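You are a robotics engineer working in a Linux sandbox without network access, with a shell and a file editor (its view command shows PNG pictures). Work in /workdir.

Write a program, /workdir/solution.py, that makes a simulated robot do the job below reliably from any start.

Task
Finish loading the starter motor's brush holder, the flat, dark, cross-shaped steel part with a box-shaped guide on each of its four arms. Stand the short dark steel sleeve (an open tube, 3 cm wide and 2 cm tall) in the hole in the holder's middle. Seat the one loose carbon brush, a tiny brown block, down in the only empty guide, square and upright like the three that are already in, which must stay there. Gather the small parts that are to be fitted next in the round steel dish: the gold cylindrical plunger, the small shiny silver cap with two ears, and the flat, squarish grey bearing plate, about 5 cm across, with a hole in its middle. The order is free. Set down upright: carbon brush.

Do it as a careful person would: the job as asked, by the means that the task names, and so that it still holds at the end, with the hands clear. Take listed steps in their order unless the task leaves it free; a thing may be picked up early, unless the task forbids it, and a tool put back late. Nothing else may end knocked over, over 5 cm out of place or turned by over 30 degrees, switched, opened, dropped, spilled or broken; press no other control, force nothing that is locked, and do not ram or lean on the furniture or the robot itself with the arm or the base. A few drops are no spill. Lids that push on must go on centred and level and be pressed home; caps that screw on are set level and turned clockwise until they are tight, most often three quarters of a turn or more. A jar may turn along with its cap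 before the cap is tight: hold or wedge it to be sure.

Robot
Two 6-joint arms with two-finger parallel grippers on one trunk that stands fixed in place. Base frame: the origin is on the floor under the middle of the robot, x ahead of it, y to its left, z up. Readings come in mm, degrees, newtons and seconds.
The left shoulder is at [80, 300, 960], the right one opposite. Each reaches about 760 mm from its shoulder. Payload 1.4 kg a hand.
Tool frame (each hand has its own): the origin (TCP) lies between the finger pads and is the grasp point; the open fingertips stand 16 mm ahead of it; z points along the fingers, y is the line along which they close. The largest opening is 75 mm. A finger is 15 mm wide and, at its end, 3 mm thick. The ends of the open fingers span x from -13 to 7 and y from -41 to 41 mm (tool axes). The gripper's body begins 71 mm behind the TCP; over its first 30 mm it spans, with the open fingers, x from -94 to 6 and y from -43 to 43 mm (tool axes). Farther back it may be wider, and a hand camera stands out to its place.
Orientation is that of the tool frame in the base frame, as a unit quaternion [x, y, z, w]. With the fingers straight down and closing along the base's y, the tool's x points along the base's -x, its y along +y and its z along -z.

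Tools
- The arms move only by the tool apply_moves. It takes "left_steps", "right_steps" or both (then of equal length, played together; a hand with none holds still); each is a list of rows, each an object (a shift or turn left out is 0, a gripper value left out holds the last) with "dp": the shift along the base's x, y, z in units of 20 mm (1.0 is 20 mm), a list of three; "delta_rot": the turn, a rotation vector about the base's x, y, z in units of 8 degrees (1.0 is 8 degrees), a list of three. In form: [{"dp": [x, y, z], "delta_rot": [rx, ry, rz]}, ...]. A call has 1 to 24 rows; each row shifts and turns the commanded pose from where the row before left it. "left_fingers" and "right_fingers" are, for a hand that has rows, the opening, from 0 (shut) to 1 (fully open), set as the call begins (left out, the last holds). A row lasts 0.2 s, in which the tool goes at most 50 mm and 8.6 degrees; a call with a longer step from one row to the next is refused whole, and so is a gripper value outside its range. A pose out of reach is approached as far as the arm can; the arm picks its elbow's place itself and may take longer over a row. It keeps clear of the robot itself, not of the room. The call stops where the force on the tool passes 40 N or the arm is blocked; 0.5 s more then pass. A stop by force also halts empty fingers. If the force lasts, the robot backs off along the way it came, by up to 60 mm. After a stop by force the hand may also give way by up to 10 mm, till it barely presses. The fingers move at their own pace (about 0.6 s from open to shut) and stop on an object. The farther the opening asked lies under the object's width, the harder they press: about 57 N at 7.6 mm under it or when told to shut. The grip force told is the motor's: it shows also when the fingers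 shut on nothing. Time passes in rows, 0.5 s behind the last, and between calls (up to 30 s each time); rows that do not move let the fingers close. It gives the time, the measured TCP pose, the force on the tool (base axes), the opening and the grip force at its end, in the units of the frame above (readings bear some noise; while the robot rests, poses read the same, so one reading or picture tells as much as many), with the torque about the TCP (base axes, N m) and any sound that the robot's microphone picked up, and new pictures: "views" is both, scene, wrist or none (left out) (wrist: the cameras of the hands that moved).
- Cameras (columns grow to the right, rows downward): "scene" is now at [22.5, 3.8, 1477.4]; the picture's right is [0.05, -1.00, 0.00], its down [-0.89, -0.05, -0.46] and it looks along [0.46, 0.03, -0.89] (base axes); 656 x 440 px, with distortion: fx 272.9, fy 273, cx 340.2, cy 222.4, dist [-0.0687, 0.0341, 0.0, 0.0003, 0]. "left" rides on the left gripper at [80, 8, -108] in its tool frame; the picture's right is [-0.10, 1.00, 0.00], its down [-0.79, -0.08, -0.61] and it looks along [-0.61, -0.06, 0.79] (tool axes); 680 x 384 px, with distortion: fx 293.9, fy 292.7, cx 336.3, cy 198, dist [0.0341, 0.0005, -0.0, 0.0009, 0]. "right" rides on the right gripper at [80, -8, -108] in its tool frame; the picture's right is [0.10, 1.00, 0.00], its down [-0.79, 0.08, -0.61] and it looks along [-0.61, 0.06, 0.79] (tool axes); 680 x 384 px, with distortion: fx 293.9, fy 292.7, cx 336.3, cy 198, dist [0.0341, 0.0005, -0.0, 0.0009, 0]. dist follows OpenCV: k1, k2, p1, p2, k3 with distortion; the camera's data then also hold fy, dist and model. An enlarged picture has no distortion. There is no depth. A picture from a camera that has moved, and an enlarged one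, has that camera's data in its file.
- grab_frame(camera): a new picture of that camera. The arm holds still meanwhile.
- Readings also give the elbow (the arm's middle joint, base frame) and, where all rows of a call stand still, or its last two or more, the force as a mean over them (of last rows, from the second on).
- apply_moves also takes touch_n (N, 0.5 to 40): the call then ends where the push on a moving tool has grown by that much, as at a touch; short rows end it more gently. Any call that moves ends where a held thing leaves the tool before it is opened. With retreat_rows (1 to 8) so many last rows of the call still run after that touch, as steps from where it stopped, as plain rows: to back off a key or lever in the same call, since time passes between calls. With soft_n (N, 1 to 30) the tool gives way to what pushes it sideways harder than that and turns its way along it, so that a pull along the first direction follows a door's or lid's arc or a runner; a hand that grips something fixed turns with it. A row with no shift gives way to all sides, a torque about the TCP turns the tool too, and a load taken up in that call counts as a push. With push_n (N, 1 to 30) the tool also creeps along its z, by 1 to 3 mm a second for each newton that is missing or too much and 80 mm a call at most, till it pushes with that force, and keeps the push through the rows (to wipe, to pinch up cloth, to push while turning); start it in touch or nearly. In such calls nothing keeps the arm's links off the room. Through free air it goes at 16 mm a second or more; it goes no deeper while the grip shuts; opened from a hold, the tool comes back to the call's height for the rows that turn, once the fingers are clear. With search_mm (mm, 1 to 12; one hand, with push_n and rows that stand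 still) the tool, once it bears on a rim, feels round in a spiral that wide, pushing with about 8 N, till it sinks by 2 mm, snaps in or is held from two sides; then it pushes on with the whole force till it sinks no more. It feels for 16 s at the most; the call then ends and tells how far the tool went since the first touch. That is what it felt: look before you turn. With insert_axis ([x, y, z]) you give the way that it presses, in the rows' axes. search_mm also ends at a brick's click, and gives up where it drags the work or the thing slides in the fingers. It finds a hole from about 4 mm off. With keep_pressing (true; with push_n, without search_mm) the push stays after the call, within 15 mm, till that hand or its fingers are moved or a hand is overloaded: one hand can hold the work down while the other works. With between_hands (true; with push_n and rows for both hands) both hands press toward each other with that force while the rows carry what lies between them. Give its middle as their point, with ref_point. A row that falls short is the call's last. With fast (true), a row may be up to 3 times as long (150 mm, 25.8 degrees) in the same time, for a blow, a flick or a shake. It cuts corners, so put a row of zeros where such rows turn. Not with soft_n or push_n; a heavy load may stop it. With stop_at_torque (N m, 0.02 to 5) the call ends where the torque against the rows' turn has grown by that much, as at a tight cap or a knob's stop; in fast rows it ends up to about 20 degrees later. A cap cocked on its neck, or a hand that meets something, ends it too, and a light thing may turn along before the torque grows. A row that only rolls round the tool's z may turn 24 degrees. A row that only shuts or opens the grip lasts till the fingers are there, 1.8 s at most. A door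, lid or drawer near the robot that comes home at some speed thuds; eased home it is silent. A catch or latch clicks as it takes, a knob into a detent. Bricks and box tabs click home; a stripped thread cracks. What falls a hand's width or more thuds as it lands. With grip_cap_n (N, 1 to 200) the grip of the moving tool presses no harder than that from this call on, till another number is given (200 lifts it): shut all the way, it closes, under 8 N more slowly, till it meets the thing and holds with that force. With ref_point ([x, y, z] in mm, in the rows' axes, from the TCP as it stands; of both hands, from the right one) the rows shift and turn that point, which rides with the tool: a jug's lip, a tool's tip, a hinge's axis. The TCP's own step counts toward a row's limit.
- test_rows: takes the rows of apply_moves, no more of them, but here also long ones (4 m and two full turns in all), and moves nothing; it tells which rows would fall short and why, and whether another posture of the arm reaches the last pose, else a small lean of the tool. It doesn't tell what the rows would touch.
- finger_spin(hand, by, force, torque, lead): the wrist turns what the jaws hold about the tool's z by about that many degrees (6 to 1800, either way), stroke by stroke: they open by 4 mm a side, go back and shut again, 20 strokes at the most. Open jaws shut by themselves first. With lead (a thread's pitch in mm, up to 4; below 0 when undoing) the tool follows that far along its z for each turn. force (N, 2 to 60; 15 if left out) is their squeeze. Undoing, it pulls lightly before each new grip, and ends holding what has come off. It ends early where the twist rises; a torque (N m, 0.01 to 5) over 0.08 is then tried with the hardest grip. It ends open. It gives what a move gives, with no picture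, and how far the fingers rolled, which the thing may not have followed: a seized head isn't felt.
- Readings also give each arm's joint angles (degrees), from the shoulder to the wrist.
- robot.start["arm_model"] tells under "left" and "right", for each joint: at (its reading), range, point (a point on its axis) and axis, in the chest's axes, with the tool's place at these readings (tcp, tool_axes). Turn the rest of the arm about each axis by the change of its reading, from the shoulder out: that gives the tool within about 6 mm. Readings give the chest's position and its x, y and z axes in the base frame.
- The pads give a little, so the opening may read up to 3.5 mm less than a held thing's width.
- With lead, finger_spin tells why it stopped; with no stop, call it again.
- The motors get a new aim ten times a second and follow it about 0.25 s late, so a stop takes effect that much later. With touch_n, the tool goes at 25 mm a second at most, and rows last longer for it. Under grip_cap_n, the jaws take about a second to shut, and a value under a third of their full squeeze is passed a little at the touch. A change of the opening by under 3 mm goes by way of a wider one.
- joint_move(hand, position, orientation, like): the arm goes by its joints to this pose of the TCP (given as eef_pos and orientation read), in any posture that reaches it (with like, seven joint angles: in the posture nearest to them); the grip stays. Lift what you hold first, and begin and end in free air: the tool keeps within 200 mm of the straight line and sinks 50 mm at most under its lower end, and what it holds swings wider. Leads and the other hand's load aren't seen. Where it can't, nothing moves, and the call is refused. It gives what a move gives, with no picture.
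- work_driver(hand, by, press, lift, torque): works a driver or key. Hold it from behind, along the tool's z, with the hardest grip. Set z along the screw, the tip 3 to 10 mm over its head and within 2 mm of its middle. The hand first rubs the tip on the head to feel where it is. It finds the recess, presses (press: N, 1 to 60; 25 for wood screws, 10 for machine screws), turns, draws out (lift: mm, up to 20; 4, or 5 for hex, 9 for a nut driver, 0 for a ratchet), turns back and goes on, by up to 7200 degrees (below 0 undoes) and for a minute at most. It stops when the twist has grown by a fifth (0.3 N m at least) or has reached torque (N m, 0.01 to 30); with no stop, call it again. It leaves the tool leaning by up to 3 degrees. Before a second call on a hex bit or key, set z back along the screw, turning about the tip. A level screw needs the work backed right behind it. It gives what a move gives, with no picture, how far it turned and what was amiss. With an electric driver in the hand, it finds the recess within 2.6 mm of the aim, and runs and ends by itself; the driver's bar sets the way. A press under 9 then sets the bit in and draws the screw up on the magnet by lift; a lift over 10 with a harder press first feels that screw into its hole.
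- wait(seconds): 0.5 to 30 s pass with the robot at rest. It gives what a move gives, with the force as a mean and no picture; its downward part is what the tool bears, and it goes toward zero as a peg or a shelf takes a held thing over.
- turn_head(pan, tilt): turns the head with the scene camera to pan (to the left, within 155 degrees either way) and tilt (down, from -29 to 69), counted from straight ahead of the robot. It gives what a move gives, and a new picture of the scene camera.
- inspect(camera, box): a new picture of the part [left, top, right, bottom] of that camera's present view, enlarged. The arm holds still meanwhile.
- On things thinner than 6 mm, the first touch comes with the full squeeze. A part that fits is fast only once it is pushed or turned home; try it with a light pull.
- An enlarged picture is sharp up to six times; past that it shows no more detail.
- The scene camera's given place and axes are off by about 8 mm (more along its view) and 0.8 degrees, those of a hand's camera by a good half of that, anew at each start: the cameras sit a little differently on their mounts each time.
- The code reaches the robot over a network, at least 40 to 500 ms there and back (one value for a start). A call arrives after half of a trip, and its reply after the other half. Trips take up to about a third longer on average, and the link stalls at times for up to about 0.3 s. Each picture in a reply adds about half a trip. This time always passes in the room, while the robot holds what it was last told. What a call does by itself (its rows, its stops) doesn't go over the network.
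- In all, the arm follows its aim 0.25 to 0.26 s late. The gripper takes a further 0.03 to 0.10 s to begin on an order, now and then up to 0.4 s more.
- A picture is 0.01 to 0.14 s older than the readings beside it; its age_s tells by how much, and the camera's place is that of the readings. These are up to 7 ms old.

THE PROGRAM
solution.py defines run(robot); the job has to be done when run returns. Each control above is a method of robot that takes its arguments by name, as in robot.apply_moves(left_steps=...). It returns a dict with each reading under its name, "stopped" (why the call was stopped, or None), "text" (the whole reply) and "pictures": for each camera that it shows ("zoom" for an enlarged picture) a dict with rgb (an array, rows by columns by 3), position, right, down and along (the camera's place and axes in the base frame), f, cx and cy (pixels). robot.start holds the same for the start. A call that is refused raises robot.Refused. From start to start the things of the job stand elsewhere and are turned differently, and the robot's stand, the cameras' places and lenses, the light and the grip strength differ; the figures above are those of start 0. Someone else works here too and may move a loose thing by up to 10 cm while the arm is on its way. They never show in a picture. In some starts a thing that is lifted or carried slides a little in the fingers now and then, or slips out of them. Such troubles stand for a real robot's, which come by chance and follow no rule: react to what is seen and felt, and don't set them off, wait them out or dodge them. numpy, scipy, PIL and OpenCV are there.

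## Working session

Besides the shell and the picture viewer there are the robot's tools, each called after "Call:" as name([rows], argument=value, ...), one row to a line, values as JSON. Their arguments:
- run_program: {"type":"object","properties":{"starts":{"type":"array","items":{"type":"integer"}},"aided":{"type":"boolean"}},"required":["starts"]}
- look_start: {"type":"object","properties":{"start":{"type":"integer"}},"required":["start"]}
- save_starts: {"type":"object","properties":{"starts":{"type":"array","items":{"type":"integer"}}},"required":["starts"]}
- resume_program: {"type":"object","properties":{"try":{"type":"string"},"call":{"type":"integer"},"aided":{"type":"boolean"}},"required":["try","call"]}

Start 0 reads:
clock: 0.0
left_eef_pos: [303.4, 299.8, 1031.4]
left_orientation: [0.001, 1.0, -0.004, -0.008]
left_contact_force: [0.0, 1.2, -0.5]
left_ft_torque: [-0.02, -0.02, 0.01]
left_gripper_width: 75.1
left_grip_force: 0.1
left_joint angles: [-0.3, 5.1, 0.0, 87.7, 88.1, 89.5, -0.3]
left_elbow: [103.9, 300.9, 1223.5]
right_eef_pos: [251.0, -107.2, 1031.9]
right_orientation: [-0.001, 1.0, -0.002, 0.001]
right_contact_force: [0.5, -0.6, -0.3]
right_ft_torque: [-0.01, -0.02, 0.01]
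right_gripper_width: 75.1
right_grip_force: 0.1
right_joint angles: [39.5, 8.1, 0.0, 84.0, 88.0, 90.2, 39.4]
right_elbow: [101.1, -267.0, 1220.6]
chest position: [-0.2, 0.2, 960.1]
chest axes: [[1.0, -0.0002, 0.0], [0.0002, 1.0, 0.0], [0.0, 0.0, 1.0]]
head pan, tilt: [3.1, 62.5]
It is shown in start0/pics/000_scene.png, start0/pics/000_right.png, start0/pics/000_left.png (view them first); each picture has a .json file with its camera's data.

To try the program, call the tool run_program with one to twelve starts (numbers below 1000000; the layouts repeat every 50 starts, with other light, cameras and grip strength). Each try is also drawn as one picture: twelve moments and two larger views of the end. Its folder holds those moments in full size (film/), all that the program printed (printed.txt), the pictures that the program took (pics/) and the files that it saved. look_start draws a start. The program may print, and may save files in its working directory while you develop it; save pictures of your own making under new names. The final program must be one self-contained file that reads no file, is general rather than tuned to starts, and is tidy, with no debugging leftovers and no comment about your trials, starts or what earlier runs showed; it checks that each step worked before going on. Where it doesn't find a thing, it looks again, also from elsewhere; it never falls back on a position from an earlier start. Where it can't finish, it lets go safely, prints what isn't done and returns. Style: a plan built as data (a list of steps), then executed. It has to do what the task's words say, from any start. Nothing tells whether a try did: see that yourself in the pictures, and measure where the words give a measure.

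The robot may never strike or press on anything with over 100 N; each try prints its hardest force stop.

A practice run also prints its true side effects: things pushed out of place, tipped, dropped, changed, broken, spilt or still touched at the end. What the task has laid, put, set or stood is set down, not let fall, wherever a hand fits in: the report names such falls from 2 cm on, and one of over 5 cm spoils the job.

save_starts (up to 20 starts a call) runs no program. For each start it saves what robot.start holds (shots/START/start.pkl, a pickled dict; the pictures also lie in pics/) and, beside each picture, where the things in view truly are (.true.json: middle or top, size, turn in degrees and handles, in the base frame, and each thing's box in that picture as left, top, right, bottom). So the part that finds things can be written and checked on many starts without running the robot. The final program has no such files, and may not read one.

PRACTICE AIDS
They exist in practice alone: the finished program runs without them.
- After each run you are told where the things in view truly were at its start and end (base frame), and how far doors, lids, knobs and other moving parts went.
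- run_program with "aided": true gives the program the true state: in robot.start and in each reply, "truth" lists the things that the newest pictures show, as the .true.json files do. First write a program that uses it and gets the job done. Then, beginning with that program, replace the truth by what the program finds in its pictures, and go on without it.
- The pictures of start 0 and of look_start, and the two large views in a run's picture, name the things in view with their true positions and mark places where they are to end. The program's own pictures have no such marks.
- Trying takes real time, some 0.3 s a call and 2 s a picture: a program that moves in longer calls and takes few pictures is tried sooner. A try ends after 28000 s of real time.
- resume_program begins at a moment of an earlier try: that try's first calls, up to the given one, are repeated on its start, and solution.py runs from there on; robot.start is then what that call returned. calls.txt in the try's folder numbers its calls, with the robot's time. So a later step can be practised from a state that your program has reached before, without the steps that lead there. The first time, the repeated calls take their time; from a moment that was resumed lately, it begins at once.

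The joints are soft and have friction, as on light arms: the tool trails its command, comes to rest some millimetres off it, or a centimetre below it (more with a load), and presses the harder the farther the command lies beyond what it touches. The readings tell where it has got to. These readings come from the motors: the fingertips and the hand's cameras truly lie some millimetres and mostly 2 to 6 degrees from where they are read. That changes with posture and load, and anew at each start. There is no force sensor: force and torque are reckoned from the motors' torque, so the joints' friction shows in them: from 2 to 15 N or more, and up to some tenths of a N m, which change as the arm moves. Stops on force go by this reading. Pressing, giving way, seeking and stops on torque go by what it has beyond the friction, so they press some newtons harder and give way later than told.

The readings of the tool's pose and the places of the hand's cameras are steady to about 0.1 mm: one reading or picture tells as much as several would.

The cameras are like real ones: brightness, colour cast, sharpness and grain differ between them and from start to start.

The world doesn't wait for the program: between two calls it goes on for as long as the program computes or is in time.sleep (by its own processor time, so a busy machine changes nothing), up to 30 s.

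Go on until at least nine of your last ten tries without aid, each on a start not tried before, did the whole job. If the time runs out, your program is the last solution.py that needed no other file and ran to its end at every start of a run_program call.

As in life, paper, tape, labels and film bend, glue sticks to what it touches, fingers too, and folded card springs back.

```bash
cd /workdir; ls -laR . | head -50; for f in start0/pics/*.json; do echo $f; cat $f; echo; done; nproc; free -g; python3 -V; pip list 2>/dev/null
```

```text
.:
total 16
drwxr-xr-x  4 agent agent 4096 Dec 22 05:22 .
drwxr-xr-x 22 root  root  4096 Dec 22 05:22 ..
drwxr-xr-x  2 agent agent 4096 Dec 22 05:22 pics
drwxr-xr-x  3 agent agent 4096 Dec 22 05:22 start0

./pics:
total 8
drwxr-xr-x 2 agent agent 4096 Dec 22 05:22 .
drwxr-xr-x 4 agent agent 4096 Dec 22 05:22 ..

./start0:
total 12
drwxr-xr-x 3 agent agent 4096 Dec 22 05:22 .
drwxr-xr-x 4 agent agent 4096 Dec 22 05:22 ..
drwxr-xr-x 2 agent agent 4096 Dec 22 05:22 pics

./start0/pics:
total 1068
drwxr-xr-x 2 agent agent   4096 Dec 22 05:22 .
drwxr-xr-x 3 agent agent   4096 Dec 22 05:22 ..
-rw-r--r-- 1 agent agent    273 Jan  1  1970 000_left.json
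-rw-r--r-- 1 agent agent 350530 Jan  1  1970 000_left.png
-rw-r--r-- 1 agent agent    271 Jan  1  1970 000_right.json
-rw-r--r-- 1 agent agent 345943 Jan  1  1970 000_right.png
-rw-r--r-- 1 agent agent    268 Jan  1  1970 000_scene.json
-rw-r--r-- 1 agent agent 372462 Jan  1  1970 000_scene.png
start0/pics/000_left.json
{"position": [226.1, 308.9, 1139.4], "right": [0.0971, 0.9953, -0.0099], "down": [0.7965, -0.0717, 0.6005], "along": [0.5969, -0.0661, -0.7996], "f": 293.9, "cx": 336.3, "cy": 198.0, "fy": 292.7, "dist": [0.0341, 0.0005, -0.0, 0.0009, 0], "model": "radial", "age_s": 0.044}
start0/pics/000_right.json
{"position": [171.1, -115.3, 1139.7], "right": [-0.1006, 0.9949, -0.0037], "down": [0.7858, 0.0818, 0.6131], "along": [0.6103, 0.0588, -0.79], "f": 293.9, "cx": 336.3, "cy": 198.0, "fy": 292.7, "dist": [0.0341, 0.0005, -0.0, 0.0009, 0], "model": "radial", "age_s": 0.031}
start0/pics/000_scene.json
{"position": [22.5, 3.8, 1477.4], "right": [0.0547, -0.9985, 0.0], "down": [-0.8854, -0.0485, -0.4623], "along": [0.4617, 0.0253, -0.8867], "f": 272.9, "cx": 340.2, "cy": 222.4, "fy": 273.0, "dist": [-0.0687, 0.0341, 0.0, 0.0003, 0], "model": "radial", "age_s": 0.039}
2
               total        used        free      shared  buff/cache   available
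Mem:               3           0           3           0           0           3
Swap:              0           0           0
Python 3.13.15
```

View /workdir/start0/pics/000_scene.png

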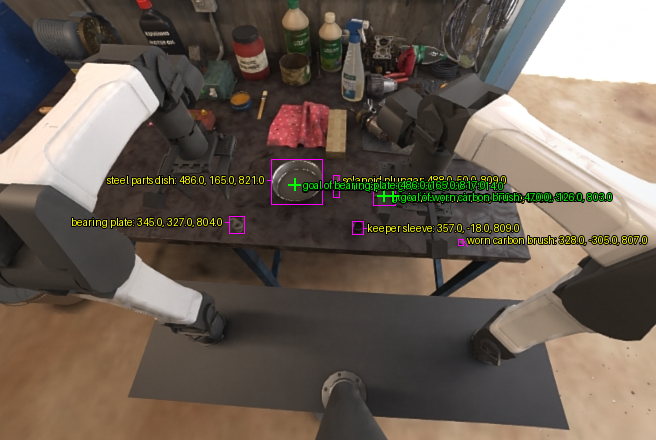

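View /workdir/start0/pics/000_right.png

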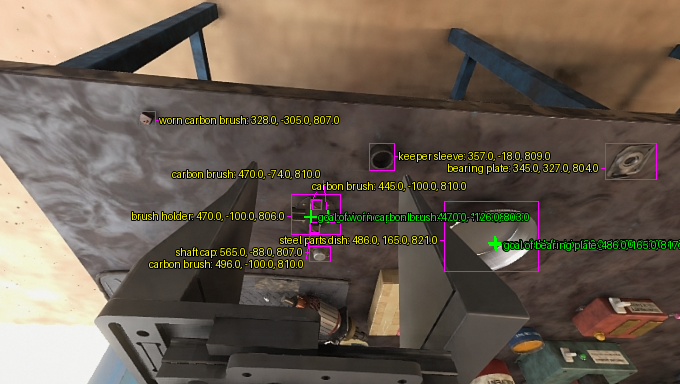

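View /workdir/start0/pics/000_left.png

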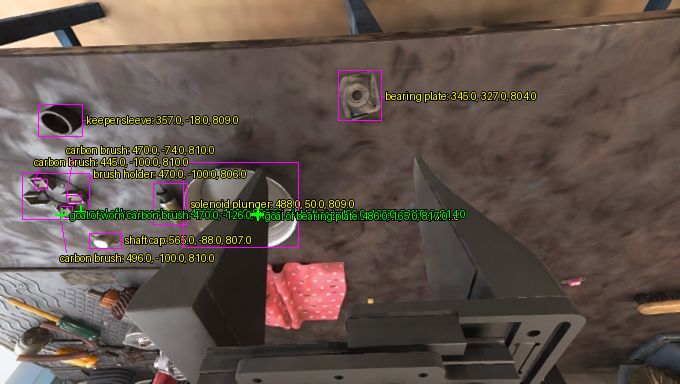

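Call:
save_starts(starts=[0,1,2,3,4,5,6,7,8,9,10,11,12,13,14,15,16,17,18,19])

```text
shots/0: start.pkl, pics/000_scene.true.json, pics/000_right.true.json, pics/000_left.true.json
shots/1: start.pkl, pics/000_scene.true.json, pics/000_right.true.json, pics/000_left.true.json
shots/2: start.pkl, pics/000_scene.true.json, pics/000_right.true.json, pics/000_left.true.json
shots/3: start.pkl, pics/000_scene.true.json, pics/000_right.true.json, pics/000_left.true.json
shots/4: start.pkl, pics/000_scene.true.json, pics/000_right.true.json, pics/000_left.true.json
shots/5: start.pkl, pics/000_scene.true.json, pics/000_right.true.json, pics/000_left.true.json
shots/6: start.pkl, pics/000_scene.true.json, pics/000_right.true.json, pics/000_left.true.json
shots/7: start.pkl, pics/000_scene.true.json, pics/000_right.true.json, pics/000_left.true.json
shots/8: start.pkl, pics/000_scene.true.json, pics/000_right.true.json, pics/000_left.true.json
shots/9: start.pkl, pics/000_scene.true.json, pics/000_right.true.json, pics/000_left.true.json
shots/10: start.pkl, pics/000_scene.true.json, pics/000_right.true.json, pics/000_left.true.json
shots/11: start.pkl, pics/000_scene.true.json, pics/000_right.true.json, pics/000_left.true.json
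shots/12: start.pkl, pics/000_scene.true.json, pics/000_right.true.json, pics/000_left.true.json
shots/13: start.pkl, pics/000_scene.true.json, pics/000_right.true.json, pics/000_left.true.json
shots/14: start.pkl, pics/000_scene.true.json, pics/000_right.true.json, pics/000_left.true.json
shots/15: start.pkl, pics/000_scene.true.json, pics/000_right.true.json, pics/000_left.true.json
shots/16: start.pkl, pics/000_scene.true.json, pics/000_right.true.json, pics/000_left.true.json
shots/17: start.pkl, pics/000_scene.true.json, pics/000_right.true.json, pics/000_left.true.json
shots/18: start.pkl, pics/000_scene.true.json, pics/000_right.true.json, pics/000_left.true.json
shots/19: start.pkl, pics/000_scene.true.json, pics/000_right.true.json, pics/000_left.true.json
```

Call:
save_starts(starts=[20,21,22,23,24,25,26,27,28,29])

```text
shots/20: start.pkl, pics/000_scene.true.json, pics/000_right.true.json, pics/000_left.true.json
shots/21: start.pkl, pics/000_scene.true.json, pics/000_right.true.json, pics/000_left.true.json
shots/22: start.pkl, pics/000_scene.true.json, pics/000_right.true.json, pics/000_left.true.json
shots/23: start.pkl, pics/000_scene.true.json, pics/000_right.true.json, pics/000_left.true.json
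shots/24: start.pkl, pics/000_scene.true.json, pics/000_right.true.json, pics/000_left.true.json
shots/25: start.pkl, pics/000_scene.true.json, pics/000_right.true.json, pics/000_left.true.json
shots/26: start.pkl, pics/000_scene.true.json, pics/000_right.true.json, pics/000_left.true.json
shots/27: start.pkl, pics/000_scene.true.json, pics/000_right.true.json, pics/000_left.true.json
shots/28: start.pkl, pics/000_scene.true.json, pics/000_right.true.json, pics/000_left.true.json
shots/29: start.pkl, pics/000_scene.true.json, pics/000_right.true.json, pics/000_left.true.json
```

```bash
cd /workdir; cat > t1.py <<'E'
import pickle, json, glob
s=pickle.load(open('shots/0/start.pkl','rb'))
for k,v in s.items():
    if k=='pictures':
        for c,p in v.items(): print(c,{a:(b if a!='rgb' else b.shape) for a,b in p.items()})
    else: print(k,':',v)
for i in range(20):
    T={}
    for c in ['scene','left','right']:
        for t in json.load(open(f'shots/{i}/pics/000_{c}.true.json'))['things']:
            T[(t['name'],tuple(t.get('centre',t.get('top'))))]=t
    s=pickle.load(open(f'shots/{i}/start.pkl','rb'))
    print('---',i, s['left_eef_pos'], s['right_eef_pos'], s.get('chest position'))
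    for k,t in sorted(T.items()):
        if t['name'] in('carbon brush','dish','bore of the brush holder'):continue
        print('   ',t['name'],t.get('centre',t.get('top')),t['size'],t['yaw'],t.get('tilt'))
E
python3 t1.py
```

```text
stopped : None
text : clock: 0.0
left_eef_pos: [303.4, 299.8, 1031.4]
left_orientation: [0.001, 1.0, -0.004, -0.008]
left_contact_force: [0.0, 1.2, -0.5]
left_ft_torque: [-0.02, -0.02, 0.01]
left_gripper_width: 75.1
left_grip_force: 0.1
left_joint angles: [-0.3, 5.1, 0.0, 87.7, 88.1, 89.5, -0.3]
left_elbow: [103.9, 300.9, 1223.5]
right_eef_pos: [251.0, -107.2, 1031.9]
right_orientation: [-0.001, 1.0, -0.002, 0.001]
right_contact_force: [0.5, -0.6, -0.3]
right_ft_torque: [-0.01, -0.02, 0.01]
right_gripper_width: 75.1
right_grip_force: 0.1
right_joint angles: [39.5, 8.1, 0.0, 84.0, 88.0, 90.2, 39.4]
right_elbow: [101.1, -267.0, 1220.6]
chest position: [-0.2, 0.2, 960.1]
chest axes: [[1.0, -0.0002, 0.0], [0.0002, 1.0, 0.0], [0.0, 0.0, 1.0]]
head pan, tilt: [3.1, 62.5]
clock : 0.0
left_eef_pos : [303.4, 299.8, 1031.4]
left_orientation : [0.001, 1.0, -0.004, -0.008]
left_contact_force : [0.0, 1.2, -0.5]
left_ft_torque : [-0.02, -0.02, 0.01]
left_gripper_width : 75.1
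left_grip_force : 0.1
left_joint angles : [-0.3, 5.1, 0.0, 87.7, 88.1, 89.5, -0.3]
left_elbow : [103.9, 300.9, 1223.5]
right_eef_pos : [251.0, -107.2, 1031.9]
right_orientation : [-0.001, 1.0, -0.002, 0.001]
right_contact_force : [0.5, -0.6, -0.3]
right_ft_torque : [-0.01, -0.02, 0.01]
right_gripper_width : 75.1
right_grip_force : 0.1
right_joint angles : [39.5, 8.1, 0.0, 84.0, 88.0, 90.2, 39.4]
right_elbow : [101.1, -267.0, 1220.6]
chest position : [-0.2, 0.2, 960.1]
chest axes : [[1.0, -0.0002, 0.0], [0.0002, 1.0, 0.0], [0.0, 0.0, 1.0]]
head pan, tilt : [3.1, 62.5]
scene {'position': array([  22.5,    3.8, 1477.4]), 'right': array([ 0.0547, -0.9985,  0.    ]), 'down': array([-0.8854, -0.0485, -0.4623]), 'along': array([ 0.4617,  0.0253, -0.8867]), 'f': 272.9, 'cx': 340.2, 'cy': 222.4, 'fy': 273.0, 'dist': array([-0.0687,  0.0341,  0.    ,  0.0003,  0.    ]), 'model': 'radial', 'age_s': 0.039, 'rgb': (440, 656, 3)}
right {'position': array([ 171.1, -115.3, 1139.7]), 'right': array([-0.1006,  0.9949, -0.0037]), 'down': array([0.7858, 0.0818, 0.6131]), 'along': array([ 0.6103,  0.0588, -0.79  ]), 'f': 293.9, 'cx': 336.3, 'cy': 198.0, 'fy': 292.7, 'dist': array([ 0.0341,  0.0005, -0.    ,  0.0009,  0.    ]), 'model': 'radial', 'age_s': 0.031, 'rgb': (384, 680, 3)}
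left {'position': array([ 226.1,  308.9, 1139.4]), 'right': array([ 0.0971,  0.9953, -0.0099]), 'down': array([ 0.7965, -0.0717,  0.6005]), 'along': array([ 0.5969, -0.0661, -0.7996]), 'f': 293.9, 'cx': 336.3, 'cy': 198.0, 'fy': 292.7, 'dist': array([ 0.0341,  0.0005, -0.    ,  0.0009,  0.    ]), 'model': 'radial', 'age_s': 0.044, 'rgb': (384, 680, 3)}
arm_model : {'left': {'at': [-0.26, 5.09, 0.0, 87.69, 88.11, 89.52, -0.33], 'range': [[-148.0, 173.0], [-88.0, 118.0], [0.0, 0.0], [2.0, 175.0], [-88.0, 88.0], [2.0, 178.0], [-118.0, 118.0]], 'point': [[60.0, 300.0, -40.9], [80.0, 300.1, 0.0], [80.0, 300.1, 0.0], [103.4, 300.2, 263.0], [351.1, 301.3, 311.0], [389.4, 301.5, 236.4], [349.3, 301.0, 201.7]], 'axis': [[0.0, 0.0, -1.0], [-0.0046, 1.0, 0.0], [0.0, 0.0, 0.0], [-0.0046, 1.0, 0.0], [-0.0046, 1.0, 0.0], [0.9999, 0.0046, -0.0157], [0.0156, 0.0084, 0.9998]], 'slides': [False, False, False, False, False, False, False], 'tcp': [303.3, 300.0, 71.4], 'tool_axes': [[-0.9999, 0.0013, 0.0156], [0.0012, 1.0, -0.0084], [-0.0156, -0.0084, -0.9998]]}, 'right': {'at': [39.49, 8.08, 0.0, 84.02, 87.96, 90.21, 39.39], 'range': [[-148.0, 173.0], [-88.0, 118.0], [0.0, 0.0], [2.0, 175.0], [-88.0, 88.0], [2.0, 178.0], [-118.0, 118.0]], 'point': [[60.0, -300.0, -40.9], [75.4, -287.3, 0.0], [75.4, -287.3, 0.0], [104.1, -263.7, 261.4], [294.7, -106.5, 312.3], [325.1, -81.5, 238.3], [294.7, -106.7, 203.0]], 'axis': [[0.0, 0.0, 1.0], [-0.636, 0.7717, 0.0], [0.0, 0.0, 0.0], [-0.636, 0.7717, 0.0], [-0.636, 0.7717, 0.0], [-0.7717, -0.636, 0.0011], [0.0015, -0.0036, -1.0]], 'slides': [False, False, False, False, False, False, False], 'tcp': [250.9, -107.3, 72.0], 'tool_axes': [[-1.0, -0.0018, -0.0015], [-0.0017, 1.0, -0.0036], [0.0015, -0.0036, -1.0]]}}
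--- 0 [303.4, 299.8, 1031.4] [251.0, -107.2, 1031.9] [-0.2, 0.2, 960.1]
    bearing plate [345.0, 327.0, 804.0] [50.0, 43.0, 9.0] -167.0 0
    brush holder [470.0, -100.0, 806.0] [74.0, 74.0, 13.0] -90.0 0
    keeper sleeve [357.0, -18.0, 809.0] [30.0, 30.0, 18.0] -175.0 0
    right brush guide [470.0, -126.0, 803.0] [20.0, 14.0] -90.0 None
    shaft cap [565.0, -88.0, 807.0] [39.0, 27.0, 13.0] 87.0 0
    solenoid plunger [488.0, 50.0, 809.0] [72.0, 19.0, 19.0] 4.0 0
    steel parts dish [486.0, 165.0, 821.0] [150.0, 146.0, 42.0] 175.0 0
    worn carbon brush [328.0, -305.0, 807.0] [11.0, 12.0, 14.0] -34.0 0
--- 1 [247.0, 115.4, 1032.8] [397.2, -302.7, 884.3] [-0.1, 0.1, 960.1]
    bearing plate [532.0, 326.0, 804.0] [50.0, 43.0, 9.0] 79.0 0
    brush holder [570.0, -50.0, 806.0] [74.0, 74.0, 13.0] -90.0 0
    keeper sleeve [484.0, 79.0, 809.0] [30.0, 30.0, 18.0] -4.0 0
    right brush guide [570.0, -76.0, 803.0] [20.0, 14.0] -90.0 NoneTraceback (most recent call last):
  File "/workdir/t1.py", line 16, in <module>
    print('   ',t['name'],t.get('centre',t.get('top')),t['size'],t['yaw'],t.get('tilt'))
                                                       ~^^^^^^^^
KeyError: 'size'
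```

```bash
cd /workdir; cat > t1.py <<'E'
import pickle, json, glob
for i in range(30):
    T={}
    for c in ['scene','left','right']:
        for t in json.load(open(f'shots/{i}/pics/000_{c}.true.json'))['things']:
            T[(t['name'],tuple(t.get('centre',t.get('top',[0]))))]=t
    s=pickle.load(open(f'shots/{i}/start.pkl','rb'))
    o=f"{i} L{[int(v) for v in s['left_eef_pos']]} R{[int(v) for v in s['right_eef_pos']]} head{s['head pan, tilt']} "
    for k,t in sorted(T.items()):
        if t['name'] in('carbon brush','dish','bore of the brush holder'):continue
        p=t.get('centre',t.get('top'))
        if p is None or 'size' not in t: o+=' '+str(t); continue
        o+=f" {t['name'].split()[-1] if 'guide' not in t['name'] else t['name'].split()[0]+'G'}({p[0]:.0f},{p[1]:.0f},{p[2]:.0f}|{t['yaw']:.0f})"
    print(o)
E
python3 t1.py
```

```text
0 L[303, 299, 1031] R[251, -107, 1031] head[3.1, 62.5]  plate(345,327,804|-167) holder(470,-100,806|-90) sleeve(357,-18,809|-175) rightG(470,-126,803|-90) cap(565,-88,807|87) plunger(488,50,809|4) dish(486,165,821|175) brush(328,-305,807|-34)
1 L[247, 115, 1032] R[397, -302, 884] head[-4.3, 53.3]  plate(532,326,804|79) holder(570,-50,806|-90) sleeve(484,79,809|-4) rightG(570,-76,803|-90) {'name': 'scrap of emery cloth', 'centre': [762.0, -115.0, 806.0], 'corners': [[782.0, -74.0, 807.0], [746.0, -72.0, 805.0], [742.0, -157.0, 807.0], [779.0, -158.0, 806.0]], 'top_z': 809.0, 'own_corners': [[746.0, -72.0, 805.0], [742.0, -157.0, 807.0], [779.0, -158.0, 806.0], [782.0, -74.0, 807.0]], 'lies_open': 0.94} cap(674,-101,807|25) plunger(450,196,809|42) dish(620,150,821|-90) brush(597,-196,807|34)
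2 L[270, 197, 1032] R[397, -299, 884] head[7.5, 47.2]  plate(452,400,804|44) holder(520,-50,806|-90) sleeve(399,19,809|72) rightG(520,-76,803|-90) {'name': 'scrap of emery cloth', 'centre': [712.0, -115.0, 806.0], 'corners': [[732.0, -74.0, 807.0], [696.0, -72.0, 805.0], [692.0, -157.0, 807.0], [729.0, -158.0, 806.0]], 'top_z': 809.0, 'own_corners': [[696.0, -72.0, 805.0], [692.0, -157.0, 807.0], [729.0, -158.0, 806.0], [732.0, -74.0, 807.0]], 'lies_open': 0.94, 'box': [409, 342, 419, 354]} cap(559,27,807|-137) plunger(398,290,809|-149) {'name': 'spring coil', 'centre': [720.0, -243.0, 809.0], 'moves': 'slides', 'axis': [0.34, 0.94, 0.0], 'now': 0.0, 'shut_open': [0.0, 5.0], 'box': [345, 347, 350, 355]} dish(570,150,821|-90) brush(389,-127,807|125)
3 L[397, 297, 884] R[292, -166, 1035] head[-13.3, 48.5]  plate(499,214,804|50) holder(520,-150,806|-90) sleeve(433,-94,809|46) rightG(520,-176,803|-90) cap(636,-119,807|14) plunger(374,137,809|106) {'name': 'spotted rag', 'centre': [804.0, 140.0, 807.0], 'corners': [[902.0, 52.0, 801.0], [911.0, 228.0, 801.0], [702.0, 250.0, 801.0], [703.0, 43.0, 801.0]], 'top_z': 828.0, 'own_corners': [[702.0, 250.0, 801.0], [703.0, 43.0, 801.0], [902.0, 52.0, 801.0], [911.0, 228.0, 801.0]], 'lies_open': 0.74, 'box': [388, 298, 417, 353]} dish(570,50,821|-90) {'name': 'tester switch', 'centre': [718.0, 482.0, 824.0], 'handles': [[707.0, 482.0, 828.0]], 'moves': 'turns', 'axis': [0.0, -1.0, 0.0], 'pivot': [726.0, 482.0, 822.0], 'now': -17.9, 'shut_open': [-18.0, 18.0], 'box': [596, 315, 618, 331]} brush(457,-279,807|31)
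4 L[305, 299, 1031] R[248, -474, 1029] head[-18.7, 67.3]  plate(446,196,804|-157) sleeve(444,-138,809|-22) rightG(520,-126,803|-90) cap(518,-26,807|-156) plunger(384,17,809|-125) dish(570,100,821|-90) brush(529,-339,807|-72)
5 L[306, 300, 1032] R[248, -116, 1032] head[5.8, 59.5]  plate(401,248,804|175) holder(470,-150,806|-90) sleeve(330,-40,809|-110) rightG(470,-176,803|-90) cap(549,-155,807|-136) plunger(355,127,809|-97) dish(514,2,821|-180) brush(355,-339,807|-4)
6 L[240, 128, 1033] R[396, -302, 884] head[17.7, 56.1]  plate(495,351,804|36) holder(520,-100,806|-90) sleeve(538,75,809|-4) rightG(520,-126,803|-90) {'name': 'scrap of emery cloth', 'centre': [712.0, -165.0, 806.0], 'corners': [[732.0, -124.0, 807.0], [696.0, -122.0, 805.0], [692.0, -207.0, 807.0], [729.0, -208.0, 806.0]], 'top_z': 809.0, 'own_corners': [[696.0, -122.0, 805.0], [692.0, -207.0, 807.0], [729.0, -208.0, 806.0], [732.0, -124.0, 807.0]], 'lies_open': 0.94, 'box': [401, 341, 413, 355]} cap(599,-45,807|28) plunger(457,91,809|-98) armature(791,-60,834|-131) dish(594,193,821|-91) brush(365,-259,807|4)
7 L[244, 123, 1033] R[395, -299, 885] head[-1.9, 59.8]  plate(447,255,804|32) holder(520,-100,806|-90) sleeve(408,6,809|-147) rightG(520,-126,803|-90) {'name': 'scrap of emery cloth', 'centre': [712.0, -165.0, 806.0], 'corners': [[732.0, -124.0, 807.0], [696.0, -122.0, 805.0], [692.0, -207.0, 807.0], [729.0, -208.0, 806.0]], 'top_z': 809.0, 'own_corners': [[696.0, -122.0, 805.0], [692.0, -207.0, 807.0], [729.0, -208.0, 806.0], [732.0, -124.0, 807.0]], 'lies_open': 0.94, 'box': [378, 321, 410, 337]} cap(608,-92,807|77) plunger(444,142,809|81) armature(791,-60,834|-131) dish(570,100,821|-90) brush(464,-185,807|163)
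8 L[250, 473, 1029] R[397, -299, 884] head[11.0, 48.8]  plate(492,330,804|-84) holder(570,-100,806|-90) sleeve(512,149,809|-175) rightG(570,-126,803|-90) {'name': 'scrap of emery cloth', 'centre': [762.0, -165.0, 806.0], 'corners': [[782.0, -124.0, 807.0], [746.0, -122.0, 805.0], [742.0, -207.0, 807.0], [779.0, -208.0, 806.0]], 'top_z': 809.0, 'own_corners': [[746.0, -122.0, 805.0], [742.0, -207.0, 807.0], [779.0, -208.0, 806.0], [782.0, -124.0, 807.0]], 'lies_open': 0.94, 'box': [389, 356, 417, 361]} cap(668,-73,807|21) plunger(452,247,809|-149) dish(620,100,821|-90) brush(501,-315,807|3)
9 L[306, 299, 1033] R[277, -182, 1032] head[-20.6, 52.3]  plate(574,166,804|180) holder(520,-150,806|-90) sleeve(533,-67,809|-50) rightG(520,-176,803|-90) cap(593,-144,807|110) plunger(375,42,809|9) dish(570,50,821|-90) brush(471,-374,807|65)
10 L[251, 108, 1032] R[251, -106, 1032] head[-4.3, 63.9]  plate(463,216,804|-54) holder(470,-150,806|-90) sleeve(318,42,809|-45) rightG(470,-176,803|-90) cap(471,-58,807|-178) plunger(344,124,809|-67) dish(504,83,821|13) brush(516,-255,807|67)
11 L[244, 125, 1033] R[259, -464, 1030] head[17.6, 50.4]  plate(379,245,804|-45) holder(470,-150,806|-90) sleeve(370,-100,809|-53) rightG(470,-176,803|-90) cap(501,-60,807|-43) plunger(347,115,809|3) dish(539,151,821|78) brush(480,-231,807|-100)
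12 L[275, 190, 1033] R[398, -299, 884] head[-2.6, 51.4]  plate(374,328,804|163) holder(470,-100,806|-90) screwdriver(755,-306,814|-156) sleeve(344,3,809|-36) rightG(470,-126,803|-90) {'name': 'scrap of emery cloth', 'centre': [662.0, -165.0, 806.0], 'corners': [[682.0, -124.0, 807.0], [646.0, -122.0, 805.0], [642.0, -207.0, 807.0], [679.0, -208.0, 806.0]], 'top_z': 809.0, 'own_corners': [[646.0, -122.0, 805.0], [642.0, -207.0, 807.0], [679.0, -208.0, 806.0], [682.0, -124.0, 807.0]], 'lies_open': 0.94, 'box': [370, 325, 400, 342]} cap(584,-92,807|85) plunger(344,191,809|50) armature(741,-60,834|-131) dish(507,243,821|-170) brush(392,-146,807|-156)
13 L[230, 490, 1031] R[398, -300, 884] head[17.9, 50.6]  plate(408,361,804|173) holder(520,-50,806|-90) sleeve(406,139,809|169) rightG(520,-76,803|-90) {'name': 'scrap of emery cloth', 'centre': [712.0, -115.0, 806.0], 'corners': [[732.0, -74.0, 807.0], [696.0, -72.0, 805.0], [692.0, -157.0, 807.0], [729.0, -158.0, 806.0]], 'top_z': 809.0, 'own_corners': [[696.0, -72.0, 805.0], [692.0, -157.0, 807.0], [729.0, -158.0, 806.0], [732.0, -74.0, 807.0]], 'lies_open': 0.94} cap(572,25,807|110) plunger(402,225,809|-122) dish(570,150,821|-90) brush(583,-150,807|79)
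14 L[253, 105, 1031] R[274, -191, 1033] head[-6.5, 49.7]  plate(434,275,804|-88) holder(470,-150,806|-90) sleeve(380,-38,809|7) rightG(470,-176,803|-90) {'name': 'scrap of emery cloth', 'centre': [662.0, -215.0, 806.0], 'corners': [[682.0, -174.0, 807.0], [646.0, -172.0, 805.0], [642.0, -257.0, 807.0], [679.0, -258.0, 806.0]], 'top_z': 809.0, 'own_corners': [[646.0, -172.0, 805.0], [642.0, -257.0, 807.0], [679.0, -258.0, 806.0], [682.0, -174.0, 807.0]], 'lies_open': 0.94, 'box': [287, 263, 334, 280]} cap(553,-239,807|-128) plunger(391,44,809|51) dish(520,50,821|-90) brush(492,-278,807|51)
15 L[252, 105, 1031] R[245, -125, 1035] head[11.5, 55.1]  plate(376,287,804|159) holder(470,-100,806|-90) sleeve(485,-16,809|-178) rightG(470,-126,803|-90) cap(543,-83,807|141) plunger(351,133,809|50) dish(497,116,821|173) brush(546,-242,807|121)
16 L[398, 302, 885] R[393, -302, 884] head[-6.5, 65.2]  plate(439,192,804|-79) holder(470,-150,806|-90) sleeve(411,5,809|-106) rightG(470,-176,803|-90) {'name': 'scrap of emery cloth', 'centre': [662.0, -215.0, 806.0], 'corners': [[682.0, -174.0, 807.0], [646.0, -172.0, 805.0], [642.0, -257.0, 807.0], [679.0, -258.0, 806.0]], 'top_z': 809.0, 'own_corners': [[646.0, -172.0, 805.0], [642.0, -257.0, 807.0], [679.0, -258.0, 806.0], [682.0, -174.0, 807.0]], 'lies_open': 0.94, 'box': [354, 313, 413, 334]} cap(590,-94,807|75) plunger(342,217,809|142) {'name': 'spotted rag', 'centre': [754.0, 140.0, 807.0], 'corners': [[852.0, 52.0, 801.0], [861.0, 228.0, 801.0], [652.0, 250.0, 801.0], [653.0, 43.0, 801.0]], 'top_z': 828.0, 'own_corners': [[652.0, 250.0, 801.0], [653.0, 43.0, 801.0], [852.0, 52.0, 801.0], [861.0, 228.0, 801.0]], 'lies_open': 0.74, 'box': [549, 341, 707, 407]} armature(741,-110,834|-131) dish(520,50,821|-90) brush(542,-195,807|-121)
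17 L[271, 193, 1032] R[395, -299, 884] head[-1.1, 56.7]  plate(488,313,804|41) holder(570,-50,806|-90) sleeve(434,23,809|22) rightG(570,-76,803|-90) {'name': 'scrap of emery cloth', 'centre': [762.0, -115.0, 806.0], 'corners': [[782.0, -74.0, 807.0], [746.0, -72.0, 805.0], [742.0, -157.0, 807.0], [779.0, -158.0, 806.0]], 'top_z': 809.0, 'own_corners': [[746.0, -72.0, 805.0], [742.0, -157.0, 807.0], [779.0, -158.0, 806.0], [782.0, -74.0, 807.0]], 'lies_open': 0.94} cap(666,-19,807|21) plunger(451,189,809|-82) dish(602,172,821|-171) brush(450,-49,807|150)
18 L[397, 302, 885] R[393, -301, 884] head[0.5, 64.1]  plate(510,353,804|-17) holder(520,-100,806|-90) sleeve(413,-26,809|-71) rightG(520,-126,803|-90) {'name': 'scrap of emery cloth', 'centre': [712.0, -165.0, 806.0], 'corners': [[732.0, -124.0, 807.0], [696.0, -122.0, 805.0], [692.0, -207.0, 807.0], [729.0, -208.0, 806.0]], 'top_z': 809.0, 'own_corners': [[696.0, -122.0, 805.0], [692.0, -207.0, 807.0], [729.0, -208.0, 806.0], [732.0, -124.0, 807.0]], 'lies_open': 0.94, 'box': [362, 332, 410, 350]} cap(623,-135,807|18) plunger(455,169,809|-84) {'name': 'spotted rag', 'centre': [804.0, 190.0, 807.0], 'corners': [[902.0, 102.0, 801.0], [911.0, 278.0, 801.0], [702.0, 300.0, 801.0], [703.0, 93.0, 801.0]], 'top_z': 828.0, 'own_corners': [[702.0, 300.0, 801.0], [703.0, 93.0, 801.0], [902.0, 102.0, 801.0], [911.0, 278.0, 801.0]], 'lies_open': 0.74, 'box': [542, 363, 702, 407]} dish(570,100,821|-90) {'name': 'tester switch', 'centre': [718.0, 532.0, 824.0], 'handles': [[707.0, 532.0, 828.0]], 'moves': 'turns', 'axis': [0.0, -1.0, 0.0], 'pivot': [726.0, 532.0, 822.0], 'now': -17.9, 'shut_open': [-18.0, 18.0]} brush(531,-265,807|68)
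19 L[313, 241, 1032] R[397, -299, 884] head[17.7, 56.7]  plate(504,284,804|-57) holder(470,-50,806|-90) screwdriver(755,-256,814|-156) sleeve(358,95,809|76) rightG(470,-76,803|-90) {'name': 'scrap of emery cloth', 'centre': [662.0, -115.0, 806.0], 'corners': [[682.0, -74.0, 807.0], [646.0, -72.0, 805.0], [642.0, -157.0, 807.0], [679.0, -158.0, 806.0]], 'top_z': 809.0, 'own_corners': [[646.0, -72.0, 805.0], [642.0, -157.0, 807.0], [679.0, -158.0, 806.0], [682.0, -74.0, 807.0]], 'lies_open': 0.94} cap(444,26,807|-100) plunger(361,198,809|-82) armature(741,-10,834|-131) dish(520,150,821|-90) brush(323,-134,807|95)
20 L[248, 115, 1032] R[241, -125, 1033] head[9.8, 62.3]  plate(441,250,804|91) holder(520,-100,806|-90) sleeve(416,-39,809|-93) rightG(520,-126,803|-90) cap(611,-155,807|22) plunger(361,182,809|-72) dish(570,100,821|-90) brush(545,-189,807|86)
21 L[240, 133, 1032] R[399, -299, 884] head[22.6, 51.9]  plate(557,390,804|-110) holder(520,-50,806|-90) sleeve(398,-52,809|153) rightG(520,-76,803|-90) {'name': 'scrap of emery cloth', 'centre': [712.0, -115.0, 806.0], 'corners': [[732.0, -74.0, 807.0], [696.0, -72.0, 805.0], [692.0, -157.0, 807.0], [729.0, -158.0, 806.0]], 'top_z': 809.0, 'own_corners': [[696.0, -72.0, 805.0], [692.0, -157.0, 807.0], [729.0, -158.0, 806.0], [732.0, -74.0, 807.0]], 'lies_open': 0.94, 'box': [394, 366, 402, 376]} cap(623,-26,807|69) plunger(370,277,809|-52) dish(600,250,821|85) brush(377,-218,807|74)
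22 L[289, 164, 1032] R[397, -300, 884] head[0.8, 65.1]  plate(436,398,804|-127) holder(470,-50,806|-90) screwdriver(755,-256,814|-156) sleeve(366,-11,809|106) rightG(470,-76,803|-90) {'name': 'scrap of emery cloth', 'centre': [662.0, -115.0, 806.0], 'corners': [[682.0, -74.0, 807.0], [646.0, -72.0, 805.0], [642.0, -157.0, 807.0], [679.0, -158.0, 806.0]], 'top_z': 809.0, 'own_corners': [[646.0, -72.0, 805.0], [642.0, -157.0, 807.0], [679.0, -158.0, 806.0], [682.0, -74.0, 807.0]], 'lies_open': 0.94} cap(547,6,807|124) plunger(424,301,809|-106) armature(741,-10,834|-131) dish(387,160,821|76) brush(450,-145,807|142)
23 L[247, 113, 1032] R[398, -299, 884] head[17.9, 55.6]  holder(570,-50,806|-90) sleeve(470,-61,809|30) rightG(570,-76,803|-90) {'name': 'scrap of emery cloth', 'centre': [762.0, -115.0, 806.0], 'corners': [[782.0, -74.0, 807.0], [746.0, -72.0, 805.0], [742.0, -157.0, 807.0], [779.0, -158.0, 806.0]], 'top_z': 809.0, 'own_corners': [[746.0, -72.0, 805.0], [742.0, -157.0, 807.0], [779.0, -158.0, 806.0], [782.0, -74.0, 807.0]], 'lies_open': 0.94} cap(568,28,807|142) plunger(498,67,809|71) dish(620,150,821|-90) brush(600,-192,807|13)
24 L[244, 117, 1032] R[397, -302, 884] head[-0.9, 54.6]  plate(441,300,804|-12) holder(520,-50,806|-90) sleeve(424,7,809|129) rightG(520,-76,803|-90) {'name': 'scrap of emery cloth', 'centre': [712.0, -115.0, 806.0], 'corners': [[732.0, -74.0, 807.0], [696.0, -72.0, 805.0], [692.0, -157.0, 807.0], [729.0, -158.0, 806.0]], 'top_z': 809.0, 'own_corners': [[696.0, -72.0, 805.0], [692.0, -157.0, 807.0], [729.0, -158.0, 806.0], [732.0, -74.0, 807.0]], 'lies_open': 0.94} cap(607,40,807|166) plunger(404,112,809|151) dish(547,172,821|14) brush(575,-234,807|-163)
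25 L[252, 107, 1031] R[250, -471, 1030] head[-14.1, 67.5]  plate(325,249,804|-62) holder(470,-100,806|-90) sleeve(395,-127,809|-48) rightG(470,-126,803|-90) cap(548,-124,807|151) plunger(370,87,809|134) dish(520,100,821|-90) brush(450,-306,807|41)
26 L[248, 115, 1032] R[398, -299, 884] head[-7.6, 58.4]  plate(430,340,804|135) holder(520,-100,806|-90) sleeve(431,-91,809|102) rightG(520,-126,803|-90) {'name': 'scrap of emery cloth', 'centre': [712.0, -165.0, 806.0], 'corners': [[732.0, -124.0, 807.0], [696.0, -122.0, 805.0], [692.0, -207.0, 807.0], [729.0, -208.0, 806.0]], 'top_z': 809.0, 'own_corners': [[696.0, -122.0, 805.0], [692.0, -207.0, 807.0], [729.0, -208.0, 806.0], [732.0, -124.0, 807.0]], 'lies_open': 0.94, 'box': [366, 354, 408, 373]} cap(561,-172,807|-72) armature(791,-60,834|-131) dish(534,93,821|-176) brush(366,-284,807|96)
27 L[398, 298, 885] R[397, -299, 884] head[9.4, 58.4]  plate(542,303,804|17) holder(570,-100,806|-90) sleeve(572,-24,809|128) rightG(570,-126,803|-90) {'name': 'scrap of emery cloth', 'centre': [762.0, -165.0, 806.0], 'corners': [[782.0, -124.0, 807.0], [746.0, -122.0, 805.0], [742.0, -207.0, 807.0], [779.0, -208.0, 806.0]], 'top_z': 809.0, 'own_corners': [[746.0, -122.0, 805.0], [742.0, -207.0, 807.0], [779.0, -208.0, 806.0], [782.0, -124.0, 807.0]], 'lies_open': 0.94, 'box': [370, 363, 412, 371]} cap(669,-72,807|154) plunger(478,62,809|74) dish(611,106,821|-176) {'name': 'tester switch', 'centre': [768.0, 532.0, 824.0], 'handles': [[757.0, 532.0, 828.0]], 'moves': 'turns', 'axis': [0.0, -1.0, 0.0], 'pivot': [776.0, 532.0, 822.0], 'now': -17.9, 'shut_open': [-18.0, 18.0]} brush(581,-201,807|-152)
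28 L[248, 109, 1032] R[245, -125, 1035] head[1.0, 47.8]  plate(406,218,804|57) holder(520,-100,806|-90) sleeve(445,-61,809|-80) rightG(520,-126,803|-90) cap(633,-68,807|11) plunger(420,94,809|77) dish(570,100,821|-90) brush(407,-263,807|36)
29 L[246, 117, 1032] R[266, -455, 1032] head[22.2, 63.0]  plate(385,273,804|-57) holder(520,-100,806|-90) sleeve(440,-102,809|155) rightG(520,-126,803|-90) cap(536,-11,807|15) plunger(433,158,809|176) dish(570,100,821|-90)
```

```bash
cd /workdir; cat > mont.py <<'E'
import sys, cv2, numpy as np
def mont(ims, cols, out, scale=1.0):
    ims=[cv2.imread(i) if isinstance(i,str) else i for i in ims]
    ims=[cv2.resize(i,None,fx=scale,fy=scale,interpolation=cv2.INTER_AREA if scale<1 else cv2.INTER_CUBIC) for i in ims]
    h=max(i.shape[0] for i in ims); w=max(i.shape[1] for i in ims)
    rows=(len(ims)+cols-1)//cols
    M=np.zeros((rows*h,cols*w,3),np.uint8)
    for k,i in enumerate(ims):
        M[(k//cols)*h:(k//cols)*h+i.shape[0],(k%cols)*w:(k%cols)*w+i.shape[1]]=i
    cv2.imwrite(out,M)
if __name__=='__main__':
    mont(sys.argv[4:],int(sys.argv[2]),sys.argv[1],float(sys.argv[3]))
E
mkdir -p v; python3 mont.py v/m1.png 3 1 shots/{0,1,2,3,4,5,6,7,8}/pics/000_scene.png
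```

```text
(no output)
```

View /workdir/v/m1.png

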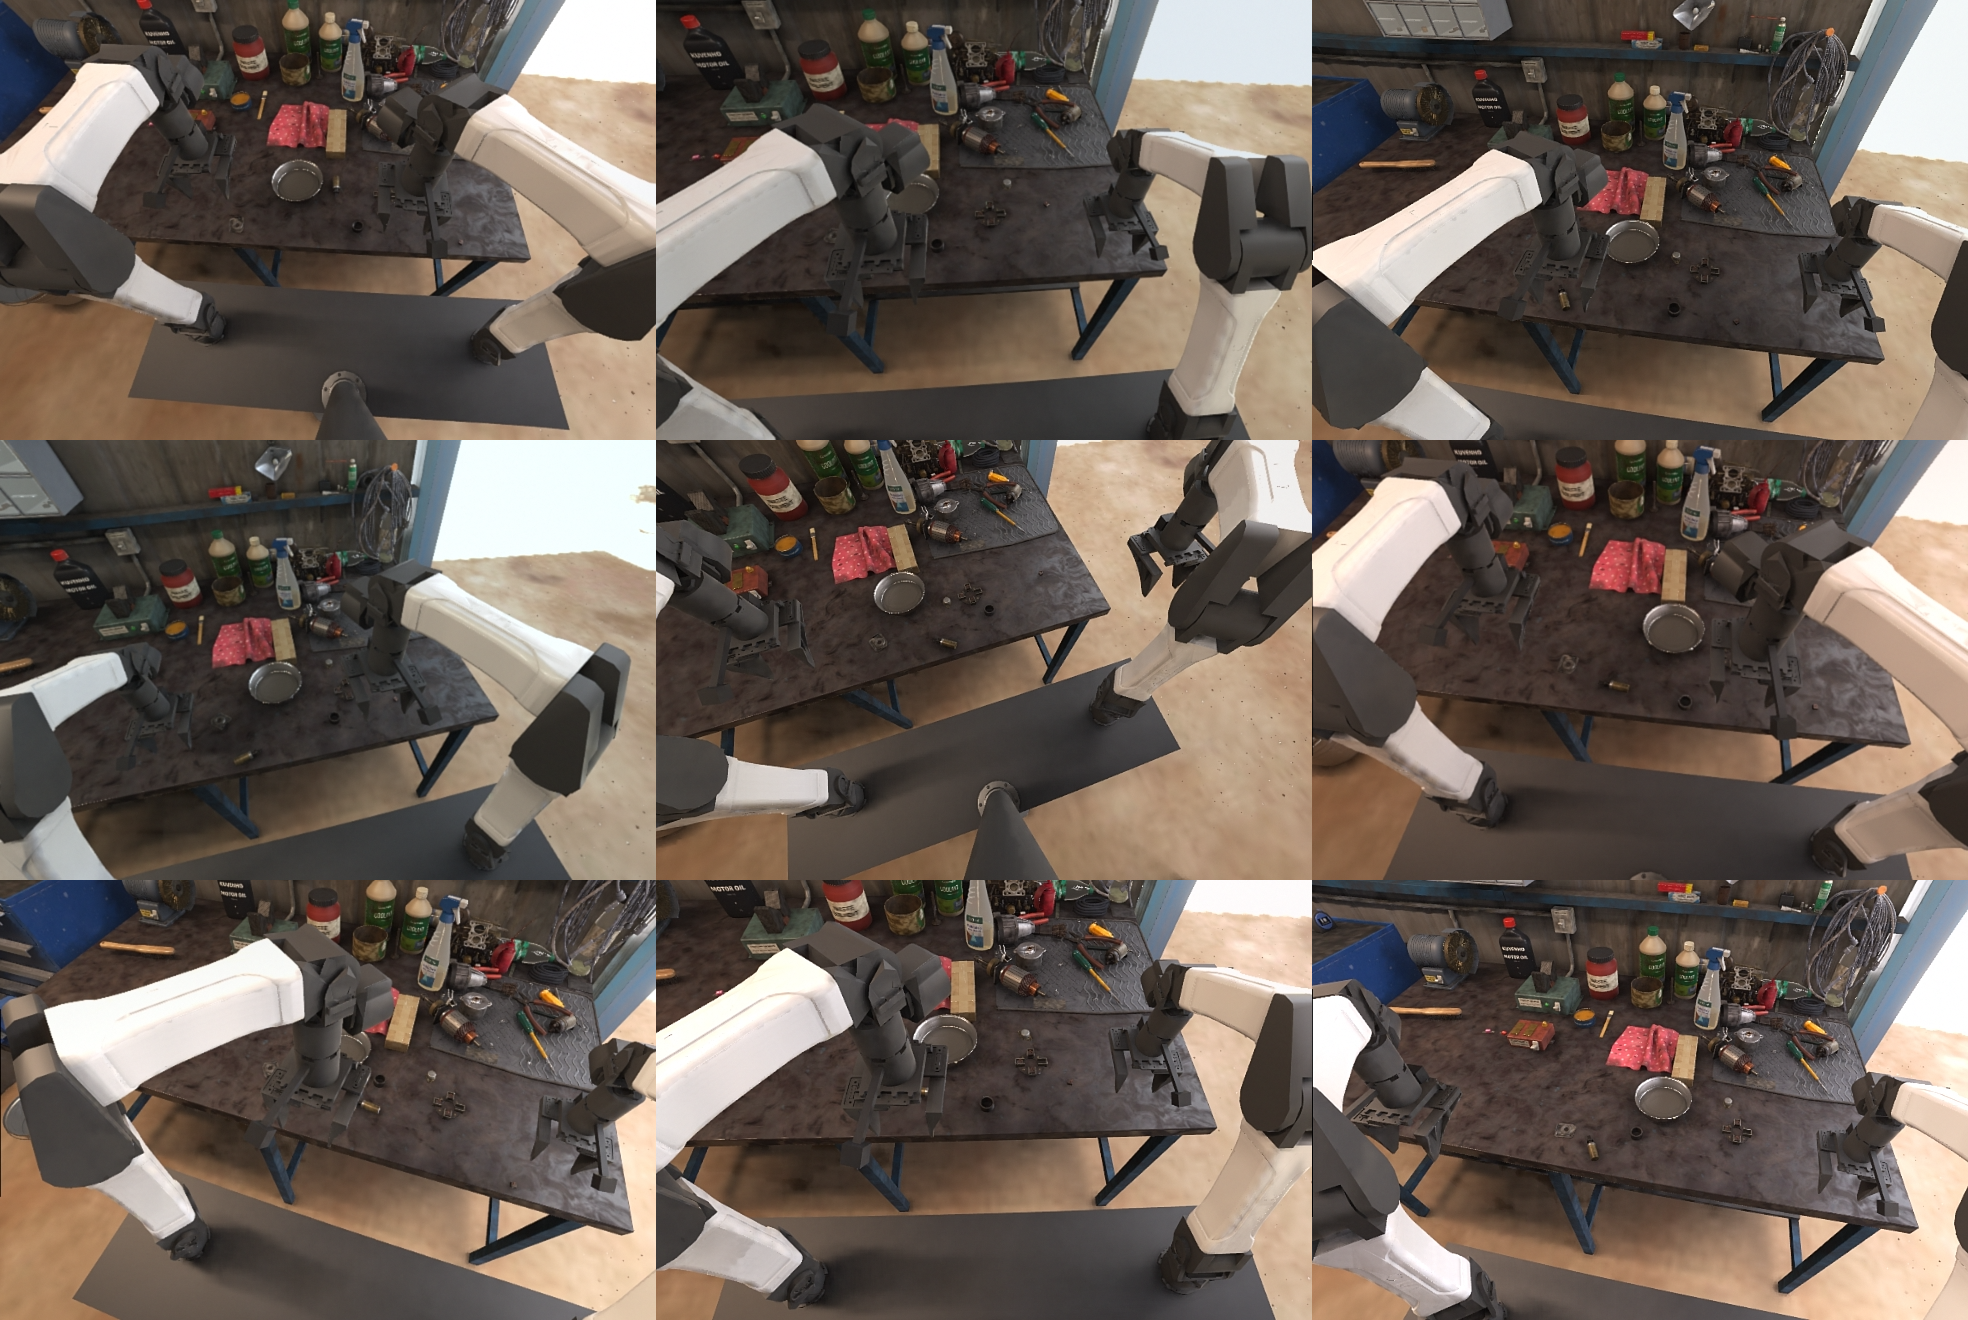

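```bash
cd /workdir
cat > solution.py <<'E'
import numpy as np, pickle
from scipy.spatial.transform import Rotation as Rot
LOG=[]
def run(robot):
    st=dict(robot.start)
    truth={}
    def upd(r,tag):
        st.update(r)
        for t in r.get('truth',[]) or []:
            truth[t['name']]=t
        LOG.append((tag,r))
        return r
    upd(robot.start,'start')
    print(robot.start.keys())
    def goto(hand,p,R,fingers=None,views='none'):
        p0=np.array(st[hand+'_eef_pos']);R0=Rot.from_quat(st[hand+'_orientation'])
        d=np.array(p)-p0; rv=np.degrees((R*R0.inv()).as_rotvec())
        n=int(max(1,np.ceil(np.linalg.norm(d)/40),np.ceil(np.linalg.norm(rv)/8)))
        rows=[{'dp':list(d/n/20),'delta_rot':list(rv/n/8)}]*n
        kw={hand+'_steps':rows,'views':views}
        if fingers is not None: kw[hand+'_fingers']=fingers
        r=upd(robot.apply_moves(**kw),'move')
        print(hand,'aim',np.round(p,1),'got',r[hand+'_eef_pos'],'rot err',np.round(np.degrees((Rot.from_quat(r[hand+'_orientation'])*R.inv()).as_rotvec()),2),r['stopped'],r[hand+'_contact_force'],r['clock'])
        return r
    D=Rot.from_quat([0,1,0,0])
    r=goto('left',[250,480,1030],D); print(r['text'])
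    goto('right',[250,-480,1030],D)
    r=upd(robot.turn_head(pan=0,tilt=55),'head'); print(r['text'])
    def proj(c,p):
        d=np.array(p)-c['position']
        return c['cx']+c['f']*d@c['right']/(d@c['along']),c['cy']+c['f']*d@c['down']/(d@c['along'])
    c=r['pictures']['scene']
    for y in (250,0,-250):
        u,v=proj(c,[480,y,800])
        r=upd(robot.inspect(camera='scene',box=[int(u-55),int(v-60),int(u+55),int(v+60)]),'zs'); 
    print(r['text']); print({k:(v if k!='rgb' else v.shape) for k,v in r['pictures']['zoom'].items()})
    for name in ['worn carbon brush','brush holder','keeper sleeve','shaft cap','solenoid plunger','steel parts dish','bearing plate']:
        p=np.array(truth[name]['centre']); hand='right' if p[1]<40 else 'left'
        if hand=='left' and st['right_eef_pos'][1]>-300: goto('right',[250,-480,1030],D)
        goto(hand,[p[0]+10,p[1],950],D)
        r=goto(hand,[p[0]+10,p[1],880],D,views='wrist')
        c=r['pictures'][hand]; u,v=proj(c,p)
        w=110 if 'dish' not in name else 200
        r=upd(robot.inspect(camera=hand,box=[int(u-w),max(0,int(v-w*.7)),int(u+w),min(384,int(v+w*.7))]),'z')
        print({k:(v if k!='rgb' else v.shape) for k,v in r['pictures']['zoom'].items()})
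        goto(hand,[p[0]+10,p[1],950],D)
    pickle.dump(LOG,open('log.pkl','wb'))
E
```

```text
(no output)
```

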